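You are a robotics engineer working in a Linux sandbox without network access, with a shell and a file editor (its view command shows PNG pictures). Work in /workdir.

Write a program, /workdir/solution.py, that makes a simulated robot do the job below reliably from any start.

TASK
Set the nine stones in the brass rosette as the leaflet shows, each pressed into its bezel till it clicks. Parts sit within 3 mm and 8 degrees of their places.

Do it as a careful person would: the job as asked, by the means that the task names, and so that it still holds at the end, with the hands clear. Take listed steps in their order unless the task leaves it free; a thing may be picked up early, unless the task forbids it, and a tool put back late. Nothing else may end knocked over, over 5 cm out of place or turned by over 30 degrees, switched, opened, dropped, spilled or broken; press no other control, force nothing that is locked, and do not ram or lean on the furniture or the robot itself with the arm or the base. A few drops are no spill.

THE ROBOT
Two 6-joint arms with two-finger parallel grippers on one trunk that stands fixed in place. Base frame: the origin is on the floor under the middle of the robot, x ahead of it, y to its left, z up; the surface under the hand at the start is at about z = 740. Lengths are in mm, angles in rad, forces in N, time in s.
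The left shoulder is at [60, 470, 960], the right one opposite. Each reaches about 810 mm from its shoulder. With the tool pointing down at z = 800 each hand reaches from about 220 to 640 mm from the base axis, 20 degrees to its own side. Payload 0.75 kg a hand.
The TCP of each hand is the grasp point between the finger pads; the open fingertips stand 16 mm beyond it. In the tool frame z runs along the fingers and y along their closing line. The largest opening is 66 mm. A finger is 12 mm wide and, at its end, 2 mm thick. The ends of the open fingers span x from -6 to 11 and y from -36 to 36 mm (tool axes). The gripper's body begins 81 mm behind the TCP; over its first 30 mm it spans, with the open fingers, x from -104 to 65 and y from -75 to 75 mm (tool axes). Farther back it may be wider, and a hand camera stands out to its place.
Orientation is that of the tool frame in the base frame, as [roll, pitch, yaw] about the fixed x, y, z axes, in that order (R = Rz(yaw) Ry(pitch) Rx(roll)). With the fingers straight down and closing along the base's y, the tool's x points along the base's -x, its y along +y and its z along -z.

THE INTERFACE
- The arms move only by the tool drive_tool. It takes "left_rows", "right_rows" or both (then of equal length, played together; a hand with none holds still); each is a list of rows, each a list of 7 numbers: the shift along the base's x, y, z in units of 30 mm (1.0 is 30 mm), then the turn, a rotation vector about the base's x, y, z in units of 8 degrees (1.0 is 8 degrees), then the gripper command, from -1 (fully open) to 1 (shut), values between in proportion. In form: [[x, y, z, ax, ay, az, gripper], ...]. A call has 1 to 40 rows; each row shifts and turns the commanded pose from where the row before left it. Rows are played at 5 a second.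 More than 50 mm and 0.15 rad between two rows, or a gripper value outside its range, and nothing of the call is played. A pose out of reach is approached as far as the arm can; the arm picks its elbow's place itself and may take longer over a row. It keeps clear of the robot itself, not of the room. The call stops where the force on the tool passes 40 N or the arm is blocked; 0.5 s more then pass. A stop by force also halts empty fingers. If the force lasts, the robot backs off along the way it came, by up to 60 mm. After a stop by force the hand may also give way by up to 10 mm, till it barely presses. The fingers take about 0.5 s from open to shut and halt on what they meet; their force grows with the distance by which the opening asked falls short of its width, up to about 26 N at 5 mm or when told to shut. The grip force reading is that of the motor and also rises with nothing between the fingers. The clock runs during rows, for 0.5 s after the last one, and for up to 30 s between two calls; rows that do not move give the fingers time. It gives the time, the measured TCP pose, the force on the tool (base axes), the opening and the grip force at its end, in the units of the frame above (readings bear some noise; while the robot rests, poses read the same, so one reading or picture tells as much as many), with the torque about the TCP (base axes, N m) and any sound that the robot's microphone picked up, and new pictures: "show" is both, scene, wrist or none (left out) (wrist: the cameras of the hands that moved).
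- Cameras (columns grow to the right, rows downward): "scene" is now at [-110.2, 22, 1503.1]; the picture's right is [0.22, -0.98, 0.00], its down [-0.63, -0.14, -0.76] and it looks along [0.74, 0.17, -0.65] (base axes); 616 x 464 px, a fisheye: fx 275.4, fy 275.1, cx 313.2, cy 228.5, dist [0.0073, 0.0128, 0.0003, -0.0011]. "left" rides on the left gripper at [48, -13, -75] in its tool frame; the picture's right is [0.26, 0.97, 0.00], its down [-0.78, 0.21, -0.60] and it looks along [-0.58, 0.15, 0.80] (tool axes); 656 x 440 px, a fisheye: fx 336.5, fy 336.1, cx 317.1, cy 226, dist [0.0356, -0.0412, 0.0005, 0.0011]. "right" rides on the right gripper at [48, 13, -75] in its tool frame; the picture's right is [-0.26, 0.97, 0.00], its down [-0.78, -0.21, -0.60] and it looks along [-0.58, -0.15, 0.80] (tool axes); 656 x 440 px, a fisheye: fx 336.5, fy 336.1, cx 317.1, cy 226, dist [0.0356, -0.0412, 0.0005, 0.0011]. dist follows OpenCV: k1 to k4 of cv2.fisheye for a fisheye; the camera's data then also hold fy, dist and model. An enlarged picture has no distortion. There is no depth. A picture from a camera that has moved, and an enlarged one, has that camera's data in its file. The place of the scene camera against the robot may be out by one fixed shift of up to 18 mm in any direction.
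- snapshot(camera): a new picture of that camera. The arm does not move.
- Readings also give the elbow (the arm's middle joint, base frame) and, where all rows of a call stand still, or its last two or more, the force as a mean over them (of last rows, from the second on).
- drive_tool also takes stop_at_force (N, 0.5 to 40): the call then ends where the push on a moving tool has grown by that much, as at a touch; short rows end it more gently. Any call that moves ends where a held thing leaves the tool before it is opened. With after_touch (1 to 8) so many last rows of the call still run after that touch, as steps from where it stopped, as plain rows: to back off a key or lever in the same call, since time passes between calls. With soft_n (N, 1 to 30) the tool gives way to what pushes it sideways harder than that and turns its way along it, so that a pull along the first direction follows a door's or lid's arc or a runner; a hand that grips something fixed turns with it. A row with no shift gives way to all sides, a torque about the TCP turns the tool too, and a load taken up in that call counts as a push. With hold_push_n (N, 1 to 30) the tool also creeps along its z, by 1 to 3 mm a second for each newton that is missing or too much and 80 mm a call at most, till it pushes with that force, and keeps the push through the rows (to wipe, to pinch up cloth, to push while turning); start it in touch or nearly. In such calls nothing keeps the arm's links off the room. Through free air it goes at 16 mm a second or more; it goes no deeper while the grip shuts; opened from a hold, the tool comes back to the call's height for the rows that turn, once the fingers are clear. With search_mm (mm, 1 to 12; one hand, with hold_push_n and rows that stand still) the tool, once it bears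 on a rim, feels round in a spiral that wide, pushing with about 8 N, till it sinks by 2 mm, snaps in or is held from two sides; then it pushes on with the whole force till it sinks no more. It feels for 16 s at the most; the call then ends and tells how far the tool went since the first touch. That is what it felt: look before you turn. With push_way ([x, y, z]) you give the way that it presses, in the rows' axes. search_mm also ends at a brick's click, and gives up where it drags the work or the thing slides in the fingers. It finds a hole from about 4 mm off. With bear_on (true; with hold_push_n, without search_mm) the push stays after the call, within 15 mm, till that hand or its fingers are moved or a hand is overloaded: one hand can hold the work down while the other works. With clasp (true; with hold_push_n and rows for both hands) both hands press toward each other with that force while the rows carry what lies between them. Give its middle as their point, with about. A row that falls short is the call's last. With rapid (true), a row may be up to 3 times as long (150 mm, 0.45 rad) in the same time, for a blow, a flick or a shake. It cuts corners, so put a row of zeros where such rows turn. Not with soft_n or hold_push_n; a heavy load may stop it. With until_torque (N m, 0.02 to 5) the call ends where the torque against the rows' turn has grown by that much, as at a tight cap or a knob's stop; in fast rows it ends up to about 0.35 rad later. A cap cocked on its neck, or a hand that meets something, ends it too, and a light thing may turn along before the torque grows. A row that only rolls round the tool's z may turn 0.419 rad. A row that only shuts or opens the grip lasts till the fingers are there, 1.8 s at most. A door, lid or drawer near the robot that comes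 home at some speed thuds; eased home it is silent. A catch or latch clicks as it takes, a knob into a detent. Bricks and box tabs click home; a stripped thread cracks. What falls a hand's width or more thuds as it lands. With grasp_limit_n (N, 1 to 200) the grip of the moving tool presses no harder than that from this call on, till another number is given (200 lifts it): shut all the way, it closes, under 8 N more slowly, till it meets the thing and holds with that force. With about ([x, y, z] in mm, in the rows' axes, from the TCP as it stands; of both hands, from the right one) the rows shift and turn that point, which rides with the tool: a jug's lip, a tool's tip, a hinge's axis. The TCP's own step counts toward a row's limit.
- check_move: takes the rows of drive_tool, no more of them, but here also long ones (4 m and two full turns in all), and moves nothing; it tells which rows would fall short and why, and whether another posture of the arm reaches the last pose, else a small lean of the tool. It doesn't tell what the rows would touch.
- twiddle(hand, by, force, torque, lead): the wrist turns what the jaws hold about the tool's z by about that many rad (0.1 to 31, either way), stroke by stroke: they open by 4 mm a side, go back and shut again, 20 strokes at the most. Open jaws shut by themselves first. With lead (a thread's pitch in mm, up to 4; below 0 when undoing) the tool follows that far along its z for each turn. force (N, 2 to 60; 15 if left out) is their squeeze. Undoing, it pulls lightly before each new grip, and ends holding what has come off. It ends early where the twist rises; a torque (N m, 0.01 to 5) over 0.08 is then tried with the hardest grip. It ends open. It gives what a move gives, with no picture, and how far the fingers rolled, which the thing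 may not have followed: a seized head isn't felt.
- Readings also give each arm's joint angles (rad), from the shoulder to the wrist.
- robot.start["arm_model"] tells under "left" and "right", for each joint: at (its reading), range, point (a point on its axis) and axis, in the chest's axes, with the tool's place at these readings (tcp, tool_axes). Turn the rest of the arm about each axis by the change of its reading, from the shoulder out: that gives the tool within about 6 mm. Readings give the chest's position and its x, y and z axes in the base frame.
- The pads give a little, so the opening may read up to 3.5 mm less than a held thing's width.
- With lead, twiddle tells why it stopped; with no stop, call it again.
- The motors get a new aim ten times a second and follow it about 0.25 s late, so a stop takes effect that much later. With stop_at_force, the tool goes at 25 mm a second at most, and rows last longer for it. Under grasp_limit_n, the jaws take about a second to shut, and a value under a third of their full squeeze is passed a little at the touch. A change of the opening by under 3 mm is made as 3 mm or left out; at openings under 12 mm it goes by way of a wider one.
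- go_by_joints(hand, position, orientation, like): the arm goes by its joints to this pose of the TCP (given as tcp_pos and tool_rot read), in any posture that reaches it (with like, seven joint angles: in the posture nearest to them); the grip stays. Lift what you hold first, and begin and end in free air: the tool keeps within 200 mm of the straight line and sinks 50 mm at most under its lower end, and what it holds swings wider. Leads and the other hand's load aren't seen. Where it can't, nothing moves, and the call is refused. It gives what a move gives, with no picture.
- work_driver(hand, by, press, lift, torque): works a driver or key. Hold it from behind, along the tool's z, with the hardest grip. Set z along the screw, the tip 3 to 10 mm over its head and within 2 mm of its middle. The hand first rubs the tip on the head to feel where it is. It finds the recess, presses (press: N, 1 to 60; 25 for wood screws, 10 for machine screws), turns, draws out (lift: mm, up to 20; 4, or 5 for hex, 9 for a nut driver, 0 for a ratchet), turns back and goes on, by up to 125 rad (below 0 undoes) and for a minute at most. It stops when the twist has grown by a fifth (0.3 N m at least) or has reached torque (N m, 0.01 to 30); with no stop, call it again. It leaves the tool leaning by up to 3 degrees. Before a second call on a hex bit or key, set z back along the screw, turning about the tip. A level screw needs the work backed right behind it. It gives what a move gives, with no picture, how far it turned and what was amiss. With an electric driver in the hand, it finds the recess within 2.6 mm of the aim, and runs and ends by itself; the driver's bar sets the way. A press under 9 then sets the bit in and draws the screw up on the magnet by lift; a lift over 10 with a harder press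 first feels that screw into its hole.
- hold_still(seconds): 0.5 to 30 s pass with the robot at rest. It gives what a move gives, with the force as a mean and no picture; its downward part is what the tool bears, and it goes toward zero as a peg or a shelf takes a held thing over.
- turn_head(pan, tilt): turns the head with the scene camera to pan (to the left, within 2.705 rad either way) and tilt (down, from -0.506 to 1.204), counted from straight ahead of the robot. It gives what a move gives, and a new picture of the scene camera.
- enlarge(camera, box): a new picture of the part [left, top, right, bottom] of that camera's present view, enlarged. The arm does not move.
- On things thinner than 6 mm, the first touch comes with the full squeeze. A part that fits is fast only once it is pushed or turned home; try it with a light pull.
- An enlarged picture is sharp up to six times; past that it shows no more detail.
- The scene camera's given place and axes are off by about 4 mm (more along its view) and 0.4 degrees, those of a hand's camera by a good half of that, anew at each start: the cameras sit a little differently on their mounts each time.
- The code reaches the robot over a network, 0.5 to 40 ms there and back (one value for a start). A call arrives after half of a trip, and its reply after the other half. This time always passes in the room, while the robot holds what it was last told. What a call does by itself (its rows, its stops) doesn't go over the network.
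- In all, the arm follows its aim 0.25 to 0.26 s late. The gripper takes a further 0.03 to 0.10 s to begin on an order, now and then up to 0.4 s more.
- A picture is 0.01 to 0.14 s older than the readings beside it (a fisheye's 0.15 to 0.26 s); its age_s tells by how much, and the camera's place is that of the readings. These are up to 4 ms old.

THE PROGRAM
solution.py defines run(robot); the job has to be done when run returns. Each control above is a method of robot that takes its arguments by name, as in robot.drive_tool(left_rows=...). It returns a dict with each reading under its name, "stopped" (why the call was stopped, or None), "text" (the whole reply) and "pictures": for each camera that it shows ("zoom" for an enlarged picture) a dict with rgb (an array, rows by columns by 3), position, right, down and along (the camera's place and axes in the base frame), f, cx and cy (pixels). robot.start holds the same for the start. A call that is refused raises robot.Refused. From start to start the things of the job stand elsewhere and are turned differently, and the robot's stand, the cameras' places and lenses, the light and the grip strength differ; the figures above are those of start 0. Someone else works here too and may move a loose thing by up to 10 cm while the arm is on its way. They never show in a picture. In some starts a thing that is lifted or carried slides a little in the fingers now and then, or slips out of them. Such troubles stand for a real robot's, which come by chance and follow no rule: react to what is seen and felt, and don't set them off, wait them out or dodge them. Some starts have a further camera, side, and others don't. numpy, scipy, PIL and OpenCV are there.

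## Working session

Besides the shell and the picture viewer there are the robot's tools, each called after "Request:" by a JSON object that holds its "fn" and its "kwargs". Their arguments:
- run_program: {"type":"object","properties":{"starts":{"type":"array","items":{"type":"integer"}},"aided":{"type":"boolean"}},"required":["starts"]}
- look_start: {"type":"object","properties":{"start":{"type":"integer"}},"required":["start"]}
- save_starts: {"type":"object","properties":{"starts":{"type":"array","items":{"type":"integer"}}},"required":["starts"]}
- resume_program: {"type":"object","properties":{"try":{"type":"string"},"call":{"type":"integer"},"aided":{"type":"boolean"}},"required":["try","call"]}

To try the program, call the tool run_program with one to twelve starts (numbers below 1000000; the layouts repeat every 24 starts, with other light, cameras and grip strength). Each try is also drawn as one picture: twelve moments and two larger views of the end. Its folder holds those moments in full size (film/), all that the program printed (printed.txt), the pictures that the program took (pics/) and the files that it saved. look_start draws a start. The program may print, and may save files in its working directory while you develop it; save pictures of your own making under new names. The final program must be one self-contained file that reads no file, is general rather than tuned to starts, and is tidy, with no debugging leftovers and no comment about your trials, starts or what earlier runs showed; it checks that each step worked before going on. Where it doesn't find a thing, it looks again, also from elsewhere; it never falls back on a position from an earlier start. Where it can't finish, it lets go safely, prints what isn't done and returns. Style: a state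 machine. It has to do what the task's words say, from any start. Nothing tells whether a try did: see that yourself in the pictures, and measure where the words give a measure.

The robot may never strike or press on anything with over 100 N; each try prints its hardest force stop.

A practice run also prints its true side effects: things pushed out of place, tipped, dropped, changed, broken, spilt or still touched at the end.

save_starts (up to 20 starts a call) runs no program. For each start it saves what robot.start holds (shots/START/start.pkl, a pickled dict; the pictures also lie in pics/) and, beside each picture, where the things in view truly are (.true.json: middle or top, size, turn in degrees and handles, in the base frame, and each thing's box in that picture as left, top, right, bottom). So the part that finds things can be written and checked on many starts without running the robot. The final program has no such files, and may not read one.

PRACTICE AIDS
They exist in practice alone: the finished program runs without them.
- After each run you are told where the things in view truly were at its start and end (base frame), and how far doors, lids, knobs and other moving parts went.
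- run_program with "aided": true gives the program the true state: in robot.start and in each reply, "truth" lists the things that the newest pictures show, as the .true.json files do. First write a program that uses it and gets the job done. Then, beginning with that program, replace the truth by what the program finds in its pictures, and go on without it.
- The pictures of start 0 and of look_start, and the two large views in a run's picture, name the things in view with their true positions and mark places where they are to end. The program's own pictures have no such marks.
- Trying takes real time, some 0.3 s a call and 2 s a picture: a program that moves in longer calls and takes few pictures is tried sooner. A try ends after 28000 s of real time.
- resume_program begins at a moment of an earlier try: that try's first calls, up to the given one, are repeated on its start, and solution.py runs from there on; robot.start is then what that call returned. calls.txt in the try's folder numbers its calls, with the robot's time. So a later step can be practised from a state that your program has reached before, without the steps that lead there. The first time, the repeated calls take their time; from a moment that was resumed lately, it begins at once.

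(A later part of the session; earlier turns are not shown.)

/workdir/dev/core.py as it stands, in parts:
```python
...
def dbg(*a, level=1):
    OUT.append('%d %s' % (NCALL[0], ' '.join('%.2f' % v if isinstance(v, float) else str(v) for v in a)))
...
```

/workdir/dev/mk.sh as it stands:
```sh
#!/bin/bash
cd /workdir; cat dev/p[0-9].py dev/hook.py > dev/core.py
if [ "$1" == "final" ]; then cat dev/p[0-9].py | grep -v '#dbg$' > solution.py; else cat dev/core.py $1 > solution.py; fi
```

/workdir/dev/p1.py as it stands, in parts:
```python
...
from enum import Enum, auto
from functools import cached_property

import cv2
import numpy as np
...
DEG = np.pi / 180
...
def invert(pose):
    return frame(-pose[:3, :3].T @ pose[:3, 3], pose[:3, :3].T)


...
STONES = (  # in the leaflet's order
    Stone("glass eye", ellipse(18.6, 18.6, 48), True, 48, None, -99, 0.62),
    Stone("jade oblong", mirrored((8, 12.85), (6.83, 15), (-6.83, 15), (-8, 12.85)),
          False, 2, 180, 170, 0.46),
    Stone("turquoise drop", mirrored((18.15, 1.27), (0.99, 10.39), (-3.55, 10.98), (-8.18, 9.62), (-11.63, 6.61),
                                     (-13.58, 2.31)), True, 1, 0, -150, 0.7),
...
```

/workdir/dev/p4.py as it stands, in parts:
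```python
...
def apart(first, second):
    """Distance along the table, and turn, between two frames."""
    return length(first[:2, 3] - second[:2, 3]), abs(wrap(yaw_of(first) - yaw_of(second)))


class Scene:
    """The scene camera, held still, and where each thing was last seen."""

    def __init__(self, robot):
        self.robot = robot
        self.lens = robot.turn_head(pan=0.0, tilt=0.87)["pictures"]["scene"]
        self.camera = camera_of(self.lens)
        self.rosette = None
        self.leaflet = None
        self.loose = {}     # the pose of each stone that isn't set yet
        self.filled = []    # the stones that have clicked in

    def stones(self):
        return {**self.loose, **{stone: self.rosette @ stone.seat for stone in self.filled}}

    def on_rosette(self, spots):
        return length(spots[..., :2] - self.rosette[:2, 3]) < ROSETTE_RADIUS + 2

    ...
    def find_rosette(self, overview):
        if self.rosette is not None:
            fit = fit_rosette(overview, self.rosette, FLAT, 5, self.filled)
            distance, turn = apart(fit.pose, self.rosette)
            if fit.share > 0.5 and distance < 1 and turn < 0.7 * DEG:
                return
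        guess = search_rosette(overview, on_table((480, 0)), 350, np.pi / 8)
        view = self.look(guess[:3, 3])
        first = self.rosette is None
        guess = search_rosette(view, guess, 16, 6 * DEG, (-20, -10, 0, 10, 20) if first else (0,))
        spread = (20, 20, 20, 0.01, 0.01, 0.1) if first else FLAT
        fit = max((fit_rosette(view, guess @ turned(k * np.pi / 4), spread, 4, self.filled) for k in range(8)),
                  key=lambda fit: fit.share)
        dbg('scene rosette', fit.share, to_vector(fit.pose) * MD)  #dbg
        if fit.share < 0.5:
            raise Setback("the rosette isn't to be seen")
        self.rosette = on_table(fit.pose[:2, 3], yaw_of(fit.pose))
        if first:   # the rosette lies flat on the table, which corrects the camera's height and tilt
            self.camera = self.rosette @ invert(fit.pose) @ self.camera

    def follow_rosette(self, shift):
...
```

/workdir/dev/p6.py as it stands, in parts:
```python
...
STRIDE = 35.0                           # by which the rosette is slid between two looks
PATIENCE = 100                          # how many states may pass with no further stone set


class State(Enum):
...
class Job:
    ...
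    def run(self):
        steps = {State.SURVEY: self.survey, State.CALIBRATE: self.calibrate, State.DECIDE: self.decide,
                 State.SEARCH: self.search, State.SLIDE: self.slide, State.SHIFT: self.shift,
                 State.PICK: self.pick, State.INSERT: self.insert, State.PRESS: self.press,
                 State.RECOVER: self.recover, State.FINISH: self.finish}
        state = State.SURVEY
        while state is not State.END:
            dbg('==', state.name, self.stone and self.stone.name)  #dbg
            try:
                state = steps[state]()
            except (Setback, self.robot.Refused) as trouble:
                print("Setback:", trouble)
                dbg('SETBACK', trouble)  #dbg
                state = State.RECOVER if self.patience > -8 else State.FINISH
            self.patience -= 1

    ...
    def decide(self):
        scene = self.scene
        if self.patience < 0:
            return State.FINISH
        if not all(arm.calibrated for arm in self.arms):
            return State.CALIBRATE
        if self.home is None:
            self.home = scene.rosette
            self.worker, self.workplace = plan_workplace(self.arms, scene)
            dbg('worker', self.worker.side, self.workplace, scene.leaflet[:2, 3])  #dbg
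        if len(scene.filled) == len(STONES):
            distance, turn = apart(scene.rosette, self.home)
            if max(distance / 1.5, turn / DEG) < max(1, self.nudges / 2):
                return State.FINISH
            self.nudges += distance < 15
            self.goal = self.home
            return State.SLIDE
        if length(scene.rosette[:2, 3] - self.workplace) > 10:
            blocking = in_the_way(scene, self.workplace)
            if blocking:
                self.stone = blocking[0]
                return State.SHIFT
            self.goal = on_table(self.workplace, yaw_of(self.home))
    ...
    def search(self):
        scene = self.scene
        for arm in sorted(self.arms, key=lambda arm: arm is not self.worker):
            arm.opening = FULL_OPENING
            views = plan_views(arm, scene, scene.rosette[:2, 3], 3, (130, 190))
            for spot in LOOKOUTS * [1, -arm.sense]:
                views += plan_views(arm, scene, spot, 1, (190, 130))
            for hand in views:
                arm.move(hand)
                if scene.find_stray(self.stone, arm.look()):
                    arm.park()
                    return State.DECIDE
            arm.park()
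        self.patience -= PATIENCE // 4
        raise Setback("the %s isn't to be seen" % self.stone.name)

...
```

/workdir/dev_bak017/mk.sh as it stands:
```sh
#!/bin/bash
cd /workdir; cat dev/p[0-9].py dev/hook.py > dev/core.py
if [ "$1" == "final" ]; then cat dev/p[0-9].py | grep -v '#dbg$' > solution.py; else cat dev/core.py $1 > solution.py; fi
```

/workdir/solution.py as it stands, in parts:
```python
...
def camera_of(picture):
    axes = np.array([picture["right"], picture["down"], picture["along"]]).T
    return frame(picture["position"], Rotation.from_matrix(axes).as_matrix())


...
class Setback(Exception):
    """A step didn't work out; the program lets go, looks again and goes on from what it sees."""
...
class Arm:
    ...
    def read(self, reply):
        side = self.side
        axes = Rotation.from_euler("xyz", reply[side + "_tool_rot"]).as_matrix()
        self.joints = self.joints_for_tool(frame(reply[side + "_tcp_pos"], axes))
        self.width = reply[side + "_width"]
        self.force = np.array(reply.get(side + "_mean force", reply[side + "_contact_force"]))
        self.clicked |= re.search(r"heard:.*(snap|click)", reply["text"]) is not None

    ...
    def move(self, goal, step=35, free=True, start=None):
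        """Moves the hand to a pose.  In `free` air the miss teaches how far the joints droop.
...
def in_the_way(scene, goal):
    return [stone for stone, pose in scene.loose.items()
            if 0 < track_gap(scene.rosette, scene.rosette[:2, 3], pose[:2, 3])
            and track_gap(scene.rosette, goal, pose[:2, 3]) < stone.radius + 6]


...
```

```bash
cd /workdir; python3 dev/show.py 020_start35 273 278 342 379; cp pics/show.png pics/a.png; python3 dev/show.py 020_start33 282 284; cp pics/show.png pics/b.png; python3 -c "
import cv2,numpy as np
a=cv2.imread('pics/a.png');b=cv2.imread('pics/b.png');b=cv2.resize(b,(a.shape[1],b.shape[0]*a.shape[1]//b.shape[1]))
g=np.vstack([a,b]);cv2.imwrite('pics/show.png',cv2.resize(g,None,fx=1000/g.shape[1],fy=1000/g.shape[1],interpolation=cv2.INTER_AREA))"; grep -E "DROPPED glass" -A22 runs/020_start33/dbg.txt | grep -vE "creep|learn|TEXT" | cut -c1-150; grep -B12 "stopped in row 10" runs/020_start33/dbg.txt | grep -vE "creep|learn" | cut -c1-200 | head -12
```

```text
141 DROPPED glass eye 0.98 [ 480.47 -207.82  772.29] 0.00
141 SETBACK dropped the glass eye 1 before its seat
141 == RECOVER glass eye
145 == SURVEY glass eye
146 == DECIDE glass eye
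146 == SEARCH glass eye
148 stray glass eye 0.92 188 [ 477.38 -211.36  749.66   -1.88    8.95    0.84]
148 stray glass eye 0.92 188 [ 477.38 -211.37  749.65   -1.91    8.92    0.87]
149 == DECIDE glass eye
149 == SHIFT glass eye
149 shift right 0.00 [ 450. -360.]
149 take right risk 0.08 width 37.20 q [ 0.57  0.74  1.45 -0.06  0.93  0.03]
151   stone 0.93 240 [-0.19 -0.04  4.65 -2.08  8.73  1.45]
153   stone 0.93 239 [-1.63 -0.31  4.56 -2.35 10.7   0.29]
161 at grip [1.16 0.51 1.22] [-0.5 -1.   1.4]
74   stone 0.95 243 [-1.37  0.14  1.76 -0.    0.08 -0.84]
81 at grip [ 0.27 -1.03 -0.21] [ 2.3 -0.8  1.2]
82 gripped 35.80 of 37.16 [-1.16  1.    2.91]
83   first 0.95 [ 1.5   0.98  0.    0.01 -0.04  3.58]
85 TEXT ['stopped in row 10 (left hand): the held thing left the tool; the commanded pose is now the measured one']
85 SETBACK the left arm was stopped: stopped in row 10 (left hand): the held thing left the tool; the commanded pose is now the measured one
```

View /workdir/pics/show.png

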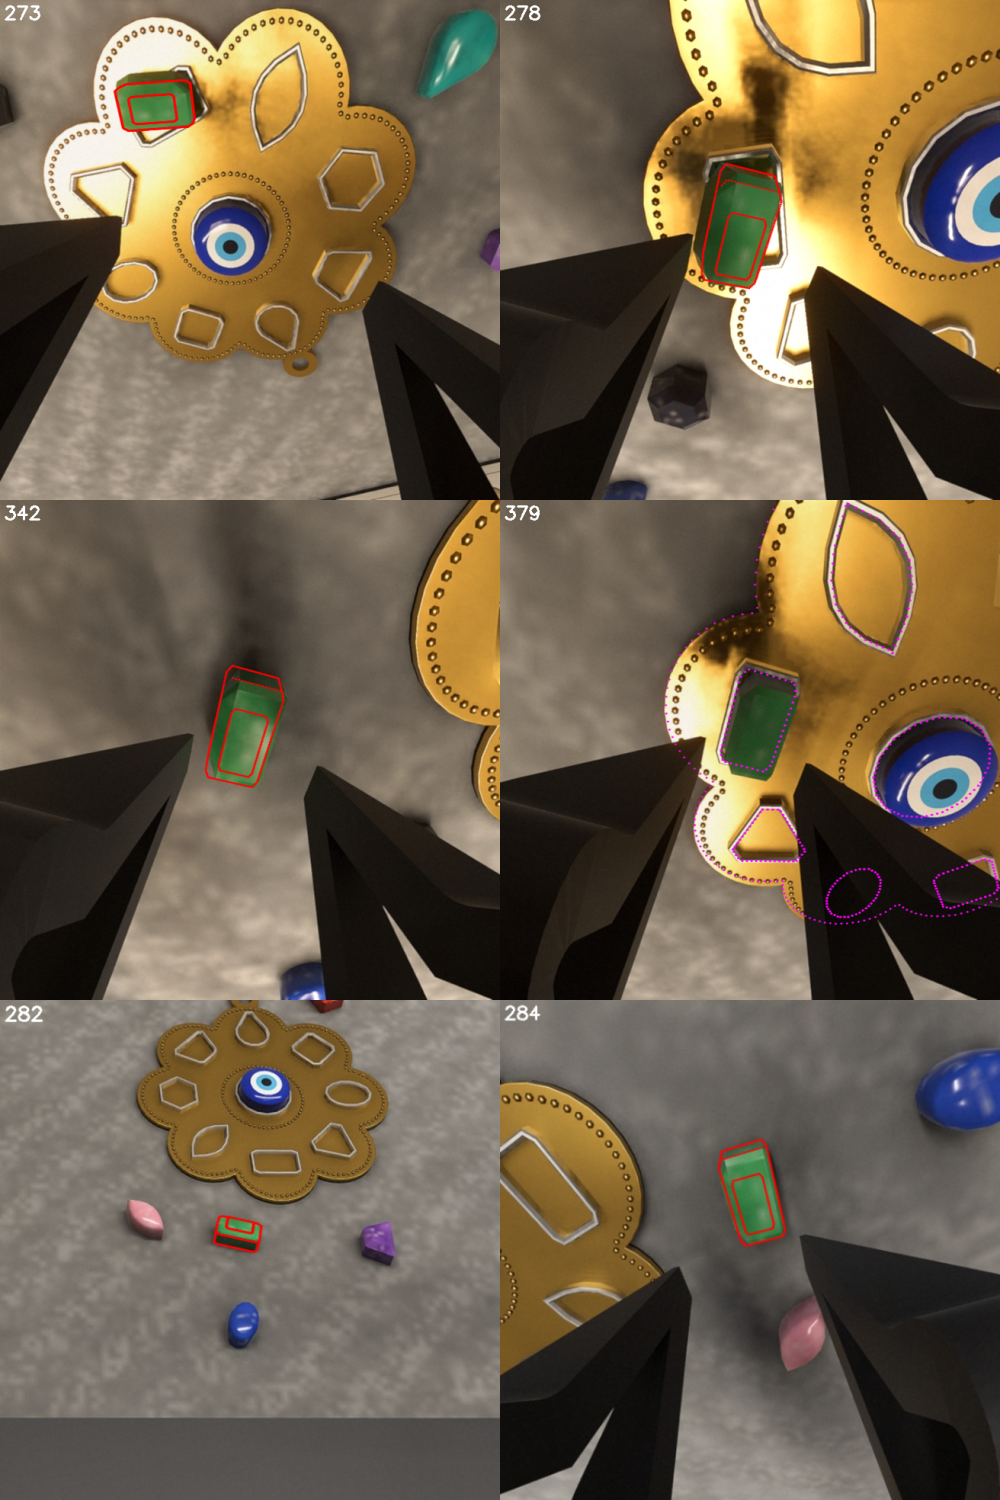

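```bash
cd /workdir; python3 - <<'E'
def rep(a,b,n=1):
    global s
    assert s.count(a)>=1,a
    s=s.replace(a,b)
p='dev/p6.py'; s=open(p).read()
rep('''PATIENCE = 100                          # how many states may pass with no further stone set
''','''PATIENCE = 100                          # states that may pass with no further stone set
GRACE = 30                              # further states for sliding the rosette home, and again for letting go
''')
rep('''            except (Setback, self.robot.Refused) as trouble:''','''            except (Setback, self.robot.Refused, cv2.error, np.linalg.LinAlgError) as trouble:''')
rep('''State.RECOVER if self.patience > -8 else State.FINISH''','''State.RECOVER if self.patience > -2 * GRACE else State.FINISH''')
rep('''        if self.patience < 0:
            return State.FINISH
''','''        if self.patience < -GRACE:
            return State.FINISH
''')
rep('''        if len(scene.filled) == len(STONES):
            distance, turn = apart(scene.rosette, self.home)
            if max(distance / 1.5, turn / DEG) < max(1, self.nudges / 2):
                return State.FINISH
''','''        if len(scene.filled) == len(STONES) or self.patience < 0:
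            distance, turn = apart(scene.rosette, self.home)
            if max(distance / 1.5, turn / DEG) < max(1, self.nudges / 2) or in_the_way(scene, self.home[:2, 3]):
                return State.FINISH
''')
rep('''            for hand in views:
                arm.move(hand)''','''            for hand in views:
                arm.move(hand)''')
open(p,'w').write(s)
p='dev/p4.py'; s=open(p).read()
rep('''    """The scene camera, held still, and where each thing was last seen."""''','''    """The scene camera, and where each thing was last seen."""''')
rep('''        self.lens = robot.turn_head(pan=0.0, tilt=0.87)["pictures"]["scene"]
        self.camera = camera_of(self.lens)
''','''        self.pans = cycle((0.0, 0.3, -0.3))
        self.correction = np.eye(4)     # of the camera's given place
        self.lens = self.camera = None
''')
rep('''        self.filled = []    # the stones that have clicked in
''','''        self.filled = []    # the stones that have clicked in
        self.turn_head()

    def turn_head(self):
        self.lens = self.robot.turn_head(pan=next(self.pans), tilt=0.87)["pictures"]["scene"]
        self.camera = self.correction @ camera_of(self.lens)
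''')
rep('''        if fit.share < 0.5:
            raise Setback("the rosette isn't to be seen")''','''        if fit.share < 0.5:
            self.turn_head()
            raise Setback("the rosette isn't to be seen")''')
rep('''            self.camera = self.rosette @ invert(fit.pose) @ self.camera
''','''            self.correction = self.rosette @ invert(fit.pose)
            self.camera = self.correction @ self.camera
''')
open(p,'w').write(s)
p='dev/p1.py'; s=open(p).read()
rep('''from functools import cached_property
''','''from functools import cached_property
from itertools import cycle
''')
open(p,'w').write(s)
E
dev/mk.sh; python3 -c "import ast;ast.parse(open('solution.py').read())"
```

```text
(no output)
```

Request:
{"fn": "run_program", "kwargs": {"starts": [48,49,50,51,52,53,54,56]}}

```text
start 48: the program ran to its end; ended at 1090 s after 1016 calls; force stops 0; side effects: none; picture: runs/021_start48/film.png
truly, at the start (base frame, mm): turquoise drop stone middle [378.0, -89.0, 748.0], turned -37.0 degrees; carnelian square stone middle [335.0, 108.0, 749.0], turned 18.0 degrees; lapis oval stone middle [510.0, -261.0, 749.0], turned 2.0 degrees; citrine triangle stone middle [434.0, 354.0, 749.0], turned 7.0 degrees; jade oblong stone middle [462.0, 173.0, 749.0], turned -63.0 degrees; rose quartz marquise stone middle [460.0, -131.0, 749.0], turned 110.0 degrees; onyx hexagon stone middle [635.0, 203.0, 749.0], turned 42.0 degrees; amethyst trapeze stone middle [642.0, -170.0, 748.0], turned 26.0 degrees; glass eye cabochon middle [470.0, 259.0, 749.0], turned 70.0 degrees; brass rosette middle [520.0, 40.0, 745.0], turned -90.0 degrees
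truly, at the end (base frame, mm): turquoise drop stone middle [579.0, 41.0, 754.0], turned -88.0 degrees; carnelian square stone middle [557.0, -6.0, 754.0], turned 0.0 degrees; lapis oval stone middle [511.0, -26.0, 754.0], turned 90.0 degrees; citrine triangle stone middle [462.0, -6.0, 754.0], turned 30.0 degrees; jade oblong stone middle [444.0, 40.0, 754.0], turned -89.0 degrees; rose quartz marquise stone middle [464.0, 87.0, 754.0], turned 90.0 degrees; onyx hexagon stone middle [510.0, 106.0, 754.0], turned 31.0 degrees; amethyst trapeze stone middle [558.0, 89.0, 754.0], turned -89.0 degrees; glass eye cabochon middle [510.0, 40.0, 754.0], turned 59.0 degrees
Setback: the turquoise drop has slid in the fingers
Setback: the turquoise drop has slid in the fingers
Setback: the carnelian square has slid in the fingers
All nine stones have clicked in.
The rosette lies 1 mm from where it lay at first.

start 49: the program ran to its end; ended at 963 s after 919 calls; force stops 0; side effects: none; picture: runs/021_start49/film.png
truly, at the start (base frame, mm): turquoise drop stone middle [397.0, 319.0, 748.0], turned 64.0 degrees; carnelian square stone middle [532.0, -102.0, 749.0], turned -113.0 degrees; lapis oval stone middle [351.0, 8.0, 749.0], turned 49.0 degrees; citrine triangle stone middle [362.0, 167.0, 749.0], turned 100.0 degrees; jade oblong stone middle [334.0, -86.0, 749.0], turned 90.0 degrees; rose quartz marquise stone middle [533.0, -166.0, 749.0], turned -145.0 degrees; onyx hexagon stone middle [531.0, 209.0, 749.0], turned -18.0 degrees; amethyst trapeze stone middle [630.0, -190.0, 748.0], turned -9.0 degrees; glass eye cabochon middle [675.0, 151.0, 749.0], turned 0.0 degrees; brass rosette middle [520.0, 40.0, 745.0], turned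 -90.0 degrees
truly, at the end (base frame, mm): turquoise drop stone middle [579.0, 41.0, 754.0], turned -88.0 degrees; carnelian square stone middle [557.0, -6.0, 754.0], turned -90.0 degrees; lapis oval stone middle [511.0, -26.0, 754.0], turned 90.0 degrees; citrine triangle stone middle [464.0, -8.0, 754.0], turned 150.0 degrees; jade oblong stone middle [444.0, 40.0, 754.0], turned 90.0 degrees; rose quartz marquise stone middle [463.0, 87.0, 754.0], turned -89.0 degrees; onyx hexagon stone middle [510.0, 106.0, 754.0], turned -30.0 degrees; amethyst trapeze stone middle [558.0, 89.0, 754.0], turned -90.0 degrees; glass eye cabochon middle [510.0, 40.0, 754.0], turned -7.0 degrees
Setback: the glass eye has slid in the fingers
Setback: the lapis oval has slid in the fingers
All nine stones have clicked in.
The rosette lies 1 mm from where it lay at first.

start 50: the program ran to its end; ended at 910 s after 866 calls; force stops 0; side effects: none; picture: runs/021_start50/film.png
truly, at the start (base frame, mm): turquoise drop stone middle [589.0, 211.0, 748.0], turned 29.0 degrees; carnelian square stone middle [549.0, -218.0, 749.0], turned 141.0 degrees; lapis oval stone middle [314.0, -258.0, 749.0], turned 38.0 degrees; citrine triangle stone middle [633.0, 153.0, 749.0], turned -21.0 degrees; jade oblong stone middle [541.0, 151.0, 749.0], turned -148.0 degrees; rose quartz marquise stone middle [667.0, -198.0, 749.0], turned 30.0 degrees; onyx hexagon stone middle [439.0, 164.0, 749.0], turned -144.0 degrees; amethyst trapeze stone middle [488.0, -336.0, 748.0], turned -78.0 degrees; glass eye cabochon middle [551.0, 93.0, 749.0], turned 127.0 degrees; brass rosette middle [520.0, -60.0, 745.0], turned -90.0 degrees
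truly, at the end (base frame, mm): turquoise drop stone middle [578.0, -59.0, 754.0], turned -91.0 degrees; carnelian square stone middle [556.0, -105.0, 754.0], turned -180.0 degrees; lapis oval stone middle [510.0, -125.0, 754.0], turned 91.0 degrees; citrine triangle stone middle [464.0, -104.0, 754.0], turned -90.0 degrees; jade oblong stone middle [444.0, -59.0, 754.0], turned 90.0 degrees; rose quartz marquise stone middle [463.0, -12.0, 754.0], turned 91.0 degrees; onyx hexagon stone middle [509.0, 7.0, 754.0], turned -148.0 degrees; amethyst trapeze stone middle [557.0, -11.0, 754.0], turned -90.0 degrees; glass eye cabochon middle [510.0, -59.0, 754.0], turned 87.0 degrees
Setback: the right arm was stopped: stopped in row 5 (right hand): the held thing left the tool; the commanded pose is now the measured one
Setback: the jade oblong isn't where it was
All nine stones have clicked in.
The rosette lies 1 mm from where it lay at first.

start 51: the program ran to its end; ended at 1048 s after 1023 calls; force stops 0; side effects: none; picture: runs/021_start51/film.png
truly, at the start (base frame, mm): turquoise drop stone middle [534.0, 260.0, 748.0], turned -17.0 degrees; carnelian square stone middle [418.0, -112.0, 749.0], turned 8.0 degrees; lapis oval stone middle [416.0, -9.0, 749.0], turned -83.0 degrees; citrine triangle stone middle [540.0, 120.0, 749.0], turned 0.0 degrees; jade oblong stone middle [454.0, 207.0, 749.0], turned 7.0 degrees; rose quartz marquise stone middle [602.0, -194.0, 749.0], turned 33.0 degrees; onyx hexagon stone middle [459.0, 155.0, 749.0], turned 8.0 degrees; amethyst trapeze stone middle [491.0, -188.0, 748.0], turned 157.0 degrees; glass eye cabochon middle [361.0, 61.0, 749.0], turned 176.0 degrees; brass rosette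 middle [570.0, -10.0, 745.0], turned -90.0 degrees
truly, at the end (base frame, mm): turquoise drop stone middle [629.0, -11.0, 754.0], turned -90.0 degrees; carnelian square stone middle [607.0, -58.0, 754.0], turned 0.0 degrees; lapis oval stone middle [560.0, -77.0, 754.0], turned -90.0 degrees; citrine triangle stone middle [515.0, -56.0, 754.0], turned -90.0 degrees; jade oblong stone middle [495.0, -11.0, 754.0], turned 90.0 degrees; rose quartz marquise stone middle [514.0, 36.0, 754.0], turned 90.0 degrees; onyx hexagon stone middle [561.0, 55.0, 754.0], turned 30.0 degrees; amethyst trapeze stone middle [609.0, 37.0, 754.0], turned -90.0 degrees; glass eye cabochon middle [561.0, -11.0, 754.0], turned 161.0 degrees
Setback: the onyx hexagon isn't where it was
All nine stones have clicked in.
The rosette lies 1 mm from where it lay at first.

start 52: the program ran to its end; ended at 990 s after 963 calls; force stops 0; side effects: none; picture: runs/021_start52/film.png
truly, at the start (base frame, mm): turquoise drop stone middle [326.0, 115.0, 748.0], turned 81.0 degrees; carnelian square stone middle [645.0, -229.0, 749.0], turned 37.0 degrees; lapis oval stone middle [554.0, -242.0, 749.0], turned 164.0 degrees; citrine triangle stone middle [462.0, 329.0, 749.0], turned 70.0 degrees; jade oblong stone middle [561.0, 138.0, 749.0], turned -165.0 degrees; rose quartz marquise stone middle [318.0, -222.0, 749.0], turned -76.0 degrees; onyx hexagon stone middle [505.0, 146.0, 749.0], turned 176.0 degrees; amethyst trapeze stone middle [365.0, -169.0, 748.0], turned -116.0 degrees; glass eye cabochon middle [389.0, 51.0, 749.0], turned -131.0 degrees; brass rosette middle [570.0, -10.0, 745.0], turned -90.0 degrees
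truly, at the end (base frame, mm): turquoise drop stone middle [628.0, -9.0, 754.0], turned -90.0 degrees; carnelian square stone middle [606.0, -56.0, 754.0], turned 90.0 degrees; lapis oval stone middle [560.0, -76.0, 754.0], turned -90.0 degrees; citrine triangle stone middle [511.0, -56.0, 754.0], turned 30.0 degrees; jade oblong stone middle [494.0, -10.0, 754.0], turned 90.0 degrees; rose quartz marquise stone middle [513.0, 37.0, 754.0], turned -89.0 degrees; onyx hexagon stone middle [559.0, 56.0, 754.0], turned 150.0 degrees; amethyst trapeze stone middle [607.0, 39.0, 754.0], turned -90.0 degrees; glass eye cabochon middle [560.0, -10.0, 754.0], turned -154.0 degrees
All nine stones have clicked in.
The rosette lies 1 mm from where it lay at first.

start 53: the program ran to its end; ended at 1036 s after 995 calls; force stops 0; side effects: none; picture: runs/021_start53/film.png
truly, at the start (base frame, mm): turquoise drop stone middle [392.0, 311.0, 748.0], turned 118.0 degrees; carnelian square stone middle [555.0, -127.0, 749.0], turned 23.0 degrees; lapis oval stone middle [570.0, -236.0, 749.0], turned 38.0 degrees; citrine triangle stone middle [352.0, 159.0, 749.0], turned 29.0 degrees; jade oblong stone middle [485.0, 327.0, 749.0], turned 149.0 degrees; rose quartz marquise stone middle [321.0, -125.0, 749.0], turned 164.0 degrees; onyx hexagon stone middle [439.0, 188.0, 749.0], turned -72.0 degrees; amethyst trapeze stone middle [629.0, -109.0, 748.0], turned 6.0 degrees; glass eye cabochon middle [340.0, 64.0, 749.0], turned -85.0 degrees; brass rosette middle [520.0, 40.0, 745.0], turned -90.0 degrees
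truly, at the end (base frame, mm): turquoise drop stone middle [578.0, 42.0, 754.0], turned -89.0 degrees; carnelian square stone middle [557.0, -5.0, 754.0], turned 1.0 degrees; lapis oval stone middle [511.0, -25.0, 754.0], turned 91.0 degrees; citrine triangle stone middle [462.0, -6.0, 754.0], turned 31.0 degrees; jade oblong stone middle [444.0, 40.0, 754.0], turned 91.0 degrees; rose quartz marquise stone middle [463.0, 87.0, 754.0], turned -89.0 degrees; onyx hexagon stone middle [509.0, 107.0, 754.0], turned -89.0 degrees; amethyst trapeze stone middle [557.0, 89.0, 754.0], turned -89.0 degrees; glass eye cabochon middle [510.0, 41.0, 754.0], turned -73.0 degrees
Setback: the citrine triangle isn't where it was
Setback: the jade oblong has slid in the fingers
Setback: the turquoise drop doesn't lie as it seemed to
All nine stones have clicked in.
The rosette lies 1 mm from where it lay at first.

start 54: the program ran to its end; ended at 898 s after 840 calls; force stops 0; side effects: none; picture: runs/021_start54/film.png
truly, at the start (base frame, mm): turquoise drop stone middle [575.0, 224.0, 748.0], turned 142.0 degrees; carnelian square stone middle [231.0, -226.0, 749.0], turned -109.0 degrees; lapis oval stone middle [320.0, -159.0, 749.0], turned -98.0 degrees; citrine triangle stone middle [611.0, 70.0, 749.0], turned 116.0 degrees; jade oblong stone middle [544.0, 108.0, 749.0], turned 114.0 degrees; rose quartz marquise stone middle [596.0, -385.0, 749.0], turned -156.0 degrees; onyx hexagon stone middle [478.0, 94.0, 749.0], turned 43.0 degrees; amethyst trapeze stone middle [388.0, -308.0, 748.0], turned 20.0 degrees; glass eye cabochon middle [368.0, 176.0, 749.0], turned 132.0 degrees; brass rosette middle [520.0, -110.0, 745.0],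 turned -90.0 degrees
truly, at the end (base frame, mm): turquoise drop stone middle [578.0, -110.0, 754.0], turned -90.0 degrees; carnelian square stone middle [556.0, -157.0, 754.0], turned -90.0 degrees; lapis oval stone middle [509.0, -176.0, 754.0], turned -90.0 degrees; citrine triangle stone middle [461.0, -156.0, 754.0], turned 29.0 degrees; jade oblong stone middle [443.0, -110.0, 754.0], turned 90.0 degrees; rose quartz marquise stone middle [463.0, -63.0, 754.0], turned -90.0 degrees; onyx hexagon stone middle [509.0, -44.0, 754.0], turned 30.0 degrees; amethyst trapeze stone middle [558.0, -62.0, 754.0], turned -90.0 degrees; glass eye cabochon middle [509.0, -110.0, 754.0], turned 85.0 degrees
All nine stones have clicked in.
The rosette lies 1 mm from where it lay at first.

start 56: the program ran to its end; ended at 887 s after 865 calls; force stops 0; side effects: none; picture: runs/021_start56/film.png
truly, at the start (base frame, mm): turquoise drop stone middle [496.0, -246.0, 748.0], turned -87.0 degrees; carnelian square stone middle [435.0, -248.0, 749.0], turned 142.0 degrees; lapis oval stone middle [330.0, -29.0, 749.0], turned 141.0 degrees; citrine triangle stone middle [486.0, 103.0, 749.0], turned -116.0 degrees; jade oblong stone middle [381.0, 130.0, 749.0], turned -120.0 degrees; rose quartz marquise stone middle [499.0, -344.0, 749.0], turned -143.0 degrees; onyx hexagon stone middle [588.0, 91.0, 749.0], turned 56.0 degrees; amethyst trapeze stone middle [616.0, -427.0, 748.0], turned 97.0 degrees; glass eye cabochon middle [377.0, -180.0, 749.0], turned -91.0 degrees; brass rosette middle [520.0, -110.0, 745.0], turned -90.0 degrees
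truly, at the end (base frame, mm): turquoise drop stone middle [579.0, -110.0, 754.0], turned -91.0 degrees; carnelian square stone middle [558.0, -157.0, 754.0], turned 180.0 degrees; lapis oval stone middle [511.0, -176.0, 754.0], turned 88.0 degrees; citrine triangle stone middle [465.0, -158.0, 754.0], turned 150.0 degrees; jade oblong stone middle [445.0, -110.0, 754.0], turned -90.0 degrees; rose quartz marquise stone middle [465.0, -63.0, 754.0], turned -90.0 degrees; onyx hexagon stone middle [511.0, -44.0, 754.0], turned 30.0 degrees; amethyst trapeze stone middle [559.0, -62.0, 754.0], turned -90.0 degrees; glass eye cabochon middle [511.0, -110.0, 754.0], turned -109.0 degrees
All nine stones have clicked in.
The rosette lies 1 mm from where it lay at first.
```

```bash
cd /workdir; ls runs | tail -9; cat > dev/stats.py <<'E'
import sys,glob,re,collections,numpy as np
np.set_printoptions(precision=2,suppress=True,linewidth=160)
S=collections.defaultdict(list)
num=lambda l:[float(x) for x in re.findall(r'-?\d+\.?\d*',l)]
for pre in sys.argv[1:]:
  for d in sorted(glob.glob(f'runs/{pre}*')):
    L=open(d+'/dbg.txt').read().split('\n'); st=collections.Counter(); tag=d[5:]; cur=''; off=0; pf=[]
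    for l in L:
        w=l.split()
        if len(w)<2: continue
        at=f'{tag}:{w[0]}'
        if w[1]=='==':
            st[w[2]]+=1; cur=' '.join(w[3:])
            if off: S['offsets/insert'].append((off,at)); off=0
            if pf: S['click force'].append((pf[0],at)); pf=[]
        if w[1]=='OFFSET': off+=1
        if w[1]=='press' and l.endswith('True'): pf.append(float(w[2]))
        if w[1]=='press': S['press Fz'].append((num(l)[7],at))
        if w[1] in('stone','first','held','rosette','follow'): S[w[1]].append((float(w[2]),at))
        if w[1]=='fingers': S['fingers'].append((float(w[3]),at))
        if w[1]=='scene' : S['scene '+('rosette' if w[2]=='rosette' else 'stone')].append((num(l)[1],at))
        if w[1]=='touch': S['touch'].append((num(l)[3],at))
        if w[1]=='at': S['grip miss'].append((np.linalg.norm(num(l)[1:3]),at)); S['grip dz'].append((num(l)[3],at))
        if w[1]=='down': S['down dz'].append((num(l)[3],at))
        if w[1]=='gripped' and 'of' in w: S['width-'].append((float(w[2])-float(w[4]),at))
        if w[1]=='cpu': cpu=w[2]
    print(tag,dict(st),'cpu',cpu)
for k,v in S.items():
    v.sort(); a=np.array([x for x,_ in v]); print('%-15s n=%d'%(k,len(a)),np.percentile(a,[0,1,5,50,95,99,100]),v[0][1],v[-1][1])
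E
python3 dev/stats.py 019 021
```

```text
020_start35
021_start48
021_start49
021_start50
021_start51
021_start52
021_start53
021_start54
021_start56
019_start31 {'SURVEY': 23, 'DECIDE': 23, 'CALIBRATE': 2, 'SHIFT': 6, 'SLIDE': 5, 'PICK': 9, 'INSERT': 9, 'PRESS': 9, 'FINISH': 1} cpu 32.09
019_start32 {'SURVEY': 20, 'DECIDE': 20, 'CALIBRATE': 2, 'SHIFT': 4, 'RECOVER': 2, 'SLIDE': 3, 'PICK': 10, 'INSERT': 10, 'PRESS': 9, 'FINISH': 1} cpu 30.12
019_start33 {'SURVEY': 21, 'DECIDE': 21, 'CALIBRATE': 2, 'SLIDE': 5, 'SHIFT': 3, 'PICK': 10, 'INSERT': 10, 'PRESS': 9, 'RECOVER': 1, 'FINISH': 1} cpu 28.50
019_start34 {'SURVEY': 22, 'DECIDE': 22, 'CALIBRATE': 2, 'SHIFT': 5, 'SLIDE': 3, 'PICK': 11, 'INSERT': 10, 'PRESS': 9, 'RECOVER': 2, 'FINISH': 1} cpu 31.11
019_start35 {'SURVEY': 20, 'DECIDE': 20, 'CALIBRATE': 2, 'SHIFT': 4, 'SLIDE': 4, 'PICK': 9, 'INSERT': 9, 'PRESS': 9, 'FINISH': 1} cpu 29.33
019_start7 {'SURVEY': 25, 'DECIDE': 25, 'CALIBRATE': 2, 'SHIFT': 6, 'SLIDE': 5, 'PICK': 11, 'INSERT': 11, 'PRESS': 9, 'RECOVER': 2, 'FINISH': 1} cpu 34.85
021_start48 {'SURVEY': 27, 'DECIDE': 27, 'CALIBRATE': 2, 'SHIFT': 7, 'SLIDE': 5, 'PICK': 12, 'INSERT': 12, 'PRESS': 9, 'RECOVER': 3, 'FINISH': 1} cpu 37.89
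021_start49 {'SURVEY': 24, 'DECIDE': 24, 'CALIBRATE': 2, 'SHIFT': 6, 'SLIDE': 4, 'PICK': 11, 'INSERT': 11, 'RECOVER': 2, 'PRESS': 9, 'FINISH': 1} cpu 34.16
021_start50 {'SURVEY': 23, 'DECIDE': 23, 'CALIBRATE': 2, 'SLIDE': 3, 'SHIFT': 6, 'PICK': 11, 'RECOVER': 2, 'INSERT': 9, 'PRESS': 9, 'FINISH': 1} cpu 31.69
021_start51 {'SURVEY': 27, 'DECIDE': 27, 'CALIBRATE': 2, 'SHIFT': 8, 'SLIDE': 6, 'PICK': 10, 'INSERT': 9, 'PRESS': 9, 'RECOVER': 1, 'FINISH': 1} cpu 37.38
021_start52 {'SURVEY': 25, 'DECIDE': 25, 'CALIBRATE': 2, 'SHIFT': 7, 'SLIDE': 6, 'PICK': 9, 'INSERT': 9, 'PRESS': 9, 'FINISH': 1} cpu 33.33
021_start53 {'SURVEY': 28, 'DECIDE': 28, 'CALIBRATE': 2, 'SHIFT': 7, 'RECOVER': 3, 'SLIDE': 7, 'PICK': 11, 'INSERT': 10, 'PRESS': 9, 'FINISH': 1} cpu 37.14
021_start54 {'SURVEY': 20, 'DECIDE': 20, 'CALIBRATE': 2, 'SLIDE': 3, 'SHIFT': 5, 'PICK': 9, 'INSERT': 9, 'PRESS': 9, 'FINISH': 1} cpu 29.37
021_start56 {'SURVEY': 22, 'DECIDE': 22, 'CALIBRATE': 2, 'SHIFT': 4, 'SLIDE': 6, 'PICK': 9, 'INSERT': 9, 'PRESS': 9, 'FINISH': 1} cpu 30.01
scene rosette   n=50 [0.95 0.95 0.96 0.98 0.99 0.99 0.99] 019_start31:5 021_start54:793
scene stone     n=227 [0.   0.34 0.7  0.87 1.   1.   1.  ] 019_start7:9 021_start54:11
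fingers         n=28 [0.91 0.92 0.95 0.98 1.   1.   1.  ] 021_start48:29 021_start56:16
rosette         n=599 [0.59 0.64 0.68 0.82 0.96 0.97 0.99] 021_start48:854 021_start51:901
stone           n=434 [0.   0.19 0.7  0.86 1.   1.   1.  ] 019_start32:44 021_start56:470
grip miss       n=279 [0.01 0.03 0.14 0.57 1.41 1.74 1.94] 019_start31:814 021_start51:577
grip dz         n=279 [-3.07 -0.64 -0.39  0.1   1.4   2.66  4.82] 021_start51:461 021_start51:577
width-          n=214 [-3.72 -1.81 -1.64 -1.3  -1.1  -1.03 -0.9 ] 019_start31:631 021_start53:631
first           n=214 [0.48 0.51 0.61 0.8  0.97 0.98 0.98] 019_start34:173 021_start56:54
down dz         n=87 [-12.11 -10.42  -4.1   -0.07   0.96   1.34   2.3 ] 019_start32:310 021_start51:807
follow          n=239 [0.79 0.82 0.84 0.94 0.98 0.98 0.98] 019_start35:86 021_start56:857
held            n=417 [0.32 0.52 0.65 0.79 0.96 0.97 0.98] 019_start7:599 021_start52:180
offsets/insert  n=128 [2.   2.   2.   2.   3.   3.73 4.  ] 019_start31:158 021_start54:681
touch           n=126 [-2.   -1.94 -1.67 -0.93 -0.38 -0.16  2.03] 019_start31:466 021_start52:405
press Fz        n=309 [11.65 12.31 13.26 17.45 23.58 28.89 30.37] 021_start54:353 021_start51:215
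click force     n=126 [12.   12.   12.   12.   20.75 22.   22.  ] 019_start31:232 021_start54:158
```

```bash
cd /workdir; for d in runs/019_* runs/021_*; do awk -v d=$(basename $d) '$2=="down"{s=$0; gsub(/[\[\]]/," ",s); split(s,a," "); if (a[5]<-2) print d, $0}' $d/dbg.txt; done; show(){ awk -v a=$2 -v b=$3 '$1>=a && $1<=b' runs/$1/dbg.txt | grep -v learn | cut -c1-140; }; echo; show 019_start32 285 312; echo; show 021_start51 566 580;  echo; show 021_start51 450 463
```

```text
019_start31 553 down [-0.45 -0.35 -2.58] [-3.  -4.5  6.6]
019_start32 310 down [  0.87  -0.15 -12.11] [-1.   2.4  1.5]
019_start32 500 down [-1.64 -0.2  -5.21] [-3.7 -0.1 12. ]
019_start34 566 down [ 0.42  0.15 -4.44] [-2.2 -2.6  7.3]
019_start34 682 down [-0.02  0.04 -2.35] [-2.5  3.8  7.8]
019_start7 606 down [-0.6  -0.71 -5.06] [-1.2  3.   8. ]
019_start7 648 down [-0.85  2.1  -3.31] [ 0.5 -0.4 11.6]
021_start48 719 down [-0.37 -0.57 -2.43] [-1.1  0.5  9.6]
021_start50 90 down [-0.88  1.86 -2.49] [0.2 1.6 5.3]
021_start52 432 down [ 0.16  0.65 -2.68] [-1.7  3.4  7. ]
021_start56 338 down [  0.85  -1.41 -10.14] [-1.4  4.8  1.5]

285 scene rosette 0.98 [ 403.8  -118.18  740.06   -0.     -0.      0.2 ]
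285 == DECIDE turquoise drop
285 == SHIFT onyx hexagon
285 shift left 20.00 [270.  30.]
285 take left risk 0.05 width 23.43 q [ 0.64  1.1   0.78 -0.06  0.89 -0.05]
287   stone 0.75 220 [-0.44  0.14  2.36  0.02  0.09  0.17]
289   stone 0.78 226 [-1.22  0.72  1.89  0.11 -0.    0.62]
290    creep 19.0 way [-0.91  0.23 -3.5 ] off [ 3.7  -0.23] F [ 1.5 -0.6  1.6]
291    creep 16.0 way [-0.72  0.2  -3.5 ] off [ 3.41 -0.41] F [0.6 0.7 1.1]
292    creep 10.0 way [-0.99  0.37 -3.5 ] off [ 0.92 -0.21] F [ 1.8 -1.3  0.3]
293    creep 9.2 way [ 0.    0.19 -3.34] off [ 1.71 -0.29] F [ 0.1 -0.9  1.8]
294    creep 4.7 way [-0.61  0.26 -3.07] off [ 0.64 -0.13] F [-0.6  0.3  1.1]
295    creep 4.0 way [-0.19  0.12 -1.57] off [ 0.84 -0.17] F [ 1.2 -0.2  1.2]
296    creep 2.0 way [-0.48  0.15 -1.5 ] off [ 0.82 -0.29] F [ 0.9 -0.5  1.6]
297    creep -3.4 way [-0.74  0.26 -1.5 ] off [-1.68 -0.11] F [ 2.1 -1.3  2.1]
297 at grip [ 1.44 -0.87  3.39] [ 2.1 -1.3  2.1]
298 gripped 22.10 of 23.43 [-0.2   0.14  1.31]
299   first 0.67 [ 0.43  0.1  -0.    0.03 -0.04  0.86]
303 TEXT ["left hand out of reach, approached as far as the arm can: row 1 (row 1: the arm would meet the robot's body; short by 0.0 mm and 
303    creep 18.4 way [-0.    0.51 -3.5 ] off [ 0.06 -0.54] F [-1.7  3.5  0.9]
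304 TEXT ["left hand out of reach, approached as far as the arm can: row 1 (row 1: the arm would meet the robot's body; short by 0.0 mm and 
304    creep 17.1 way [-0.    0.49 -3.5 ] off [-0.51 -0.72] F [-1.4  3.1  1.5]
305 TEXT ["left hand out of reach, approached as far as the arm can: row 1 (row 1: the arm would meet the robot's body; short by 0.0 mm and 
305    creep 17.1 way [ 0.    0.65 -3.5 ] off [-0.51 -0.72] F [-1.4  2.6  1.9]
306 TEXT ["left hand out of reach, approached as far as the arm can: row 1 (row 1: the arm would meet the robot's body; short by 0.0 mm and 
306    creep 17.1 way [ 0.    0.65 -3.5 ] off [-0.51 -0.72] F [-1.2  3.1  1.6]
307 TEXT ["left hand out of reach, approached as far as the arm can: row 1 (row 1: the arm would meet the robot's body; short by 0.0 mm and 
307    creep 17.1 way [ 0.    0.65 -3.5 ] off [-0.51 -0.72] F [-1.3  3.1  1.1]
308 TEXT ["left hand out of reach, approached as far as the arm can: row 1 (row 1: the arm would meet the robot's body; short by 0.0 mm and 
308    creep 17.1 way [ 0.    0.65 -3.5 ] off [-0.51 -0.72] F [-1.7  3.1  1.8]
309 TEXT ["left hand out of reach, approached as far as the arm can: row 1 (row 1: the arm would meet the robot's body; short by 0.0 mm and 
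309    creep 17.1 way [ 0.    0.65 -3.5 ] off [-0.51 -0.72] F [-0.6  2.6  2.7]
310 TEXT ["left hand out of reach, approached as far as the arm can: row 1 (row 1: the arm would meet the robot's body; short by 0.0 mm and 
310    creep 17.1 way [ 0.    0.65 -3.5 ] off [-0.51 -0.72] F [-1.   2.4  1.5]
310 down [  0.87  -0.15 -12.11] [-1.   2.4  1.5]
312 == SURVEY onyx hexagon

566   stone 0.99 187 [ 0.42  0.21  1.11 -0.05  0.02 -0.21]
568   stone 0.99 185 [-0.46  0.39  1.41 -0.03 -0.    0.03]
569    creep 18.1 way [-0.14  0.49 -3.5 ] off [ 3.76 -0.35] F [-0.7 -0.3  1. ]
570    creep 13.7 way [-0.93  0.31 -3.5 ] off [ 2.64 -0.32] F [2.4 0.5 0.6]
571    creep 7.2 way [-0.71  0.29 -3.5 ] off [ 0.58 -0.31] F [2.7 0.7 1.2]
572    creep 6.9 way [-0.    0.28 -2.39] off [0.97 0.21] F [ 0.1 -0.1  1.3]
573    creep 6.0 way [-0.22 -0.19 -2.31] off [1.39 0.7 ] F [0.6 0.5 1.4]
574    creep 2.9 way [-0.71 -0.63 -2.  ] off [0.37 0.75] F [1.7 0.  1.4]
575    creep 2.3 way [-0.26 -0.68 -1.5 ] off [0.28 0.8 ] F [-2.  -0.8  1.4]
576    creep 1.1 way [-0.26 -0.72 -1.5 ] off [0.84 0.65] F [0.3 0.3 1.7]
577    creep -4.8 way [-0.61 -0.59 -1.11] off [-1.91  0.34] F [2.4 1.5 2.5]
577 at grip [1.86 0.56 4.82] [2.4 1.5 2.5]
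578 gripped 16.50 of 18.00 [3.29 1.55 1.42]
579   first 0.85 [ 0.36  0.2   0.    0.   -0.01 -1.  ]

450 TEXT ["right hand out of reach, approached as far as the arm can: row 1 (row 1: the arm would meet the robot's body; short by 0.0 mm and
450    creep 3.1 way [-0.57  0.39 -1.5 ] off [ 0.74 -0.44] F [-0.1  1.1  2.4]
451 TEXT ["right hand out of reach, approached as far as the arm can: row 1 (row 1: the arm would meet the robot's body; short by 0.0 mm and
451    creep 3.1 way [-0.57  0.39 -1.5 ] off [ 0.74 -0.44] F [-0.3  0.7  1.3]
452 TEXT ["right hand out of reach, approached as far as the arm can: row 1 (row 1: the arm would meet the robot's body; short by 0.0 mm and
452    creep 3.1 way [-0.57  0.39 -1.5 ] off [ 0.74 -0.44] F [0.9 0.2 1.5]
453 TEXT ["right hand out of reach, approached as far as the arm can: row 1 (row 1: the arm would meet the robot's body; short by 0.0 mm and
453    creep 3.1 way [-0.57  0.39 -1.5 ] off [ 0.74 -0.44] F [0.6 0.6 1.7]
454 TEXT ["right hand out of reach, approached as far as the arm can: row 1 (row 1: the arm would meet the robot's body; short by 0.0 mm and
454    creep 3.1 way [-0.57  0.39 -1.5 ] off [ 0.74 -0.44] F [0.4 0.  1.3]
455 TEXT ["right hand out of reach, approached as far as the arm can: row 1 (row 1: the arm would meet the robot's body; short by 0.0 mm and
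455    creep 3.1 way [-0.57  0.39 -1.5 ] off [ 0.74 -0.44] F [0.  0.9 1.4]
456 TEXT ["right hand out of reach, approached as far as the arm can: row 1 (row 1: the arm would meet the robot's body; short by 0.0 mm and
456    creep 3.1 way [-0.57  0.39 -1.5 ] off [ 0.65 -0.48] F [-0.3  1.   1.4]
457 TEXT ["right hand out of reach, approached as far as the arm can: row 1 (row 1: the arm would meet the robot's body; short by 0.0 mm and
457    creep 3.1 way [-0.49  0.43 -1.5 ] off [ 0.65 -0.48] F [0.4 0.2 0.6]
458 TEXT ["right hand out of reach, approached as far as the arm can: row 1 (row 1: the arm would meet the robot's body; short by 0.0 mm and
458    creep 3.1 way [-0.49  0.43 -1.5 ] off [ 0.65 -0.48] F [1.  0.3 1.4]
459 TEXT ["right hand out of reach, approached as far as the arm can: row 1 (row 1: the arm would meet the robot's body; short by 0.0 mm and
459    creep 3.1 way [-0.49  0.43 -1.5 ] off [ 0.65 -0.48] F [0.5 0.5 1.1]
460 TEXT ["right hand out of reach, approached as far as the arm can: row 1 (row 1: the arm would meet the robot's body; short by 0.0 mm and
460    creep 3.1 way [-0.49  0.43 -1.5 ] off [ 0.65 -0.48] F [1.  0.6 1.1]
461 TEXT ["right hand out of reach, approached as far as the arm can: row 1 (row 1: the arm would meet the robot's body; short by 0.0 mm and
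461    creep 3.1 way [-0.49  0.43 -1.5 ] off [ 0.61 -0.39] F [1.  1.3 2.1]
461 at grip [-0.63 -0.36 -3.07] [1.  1.3 2.1]
462 gripped 22.10 of 23.43 [-0.24  0.41  8.31]
463   first 0.68 [ 0.45 -0.18  0.01 -0.01  0.01 -0.44]
```

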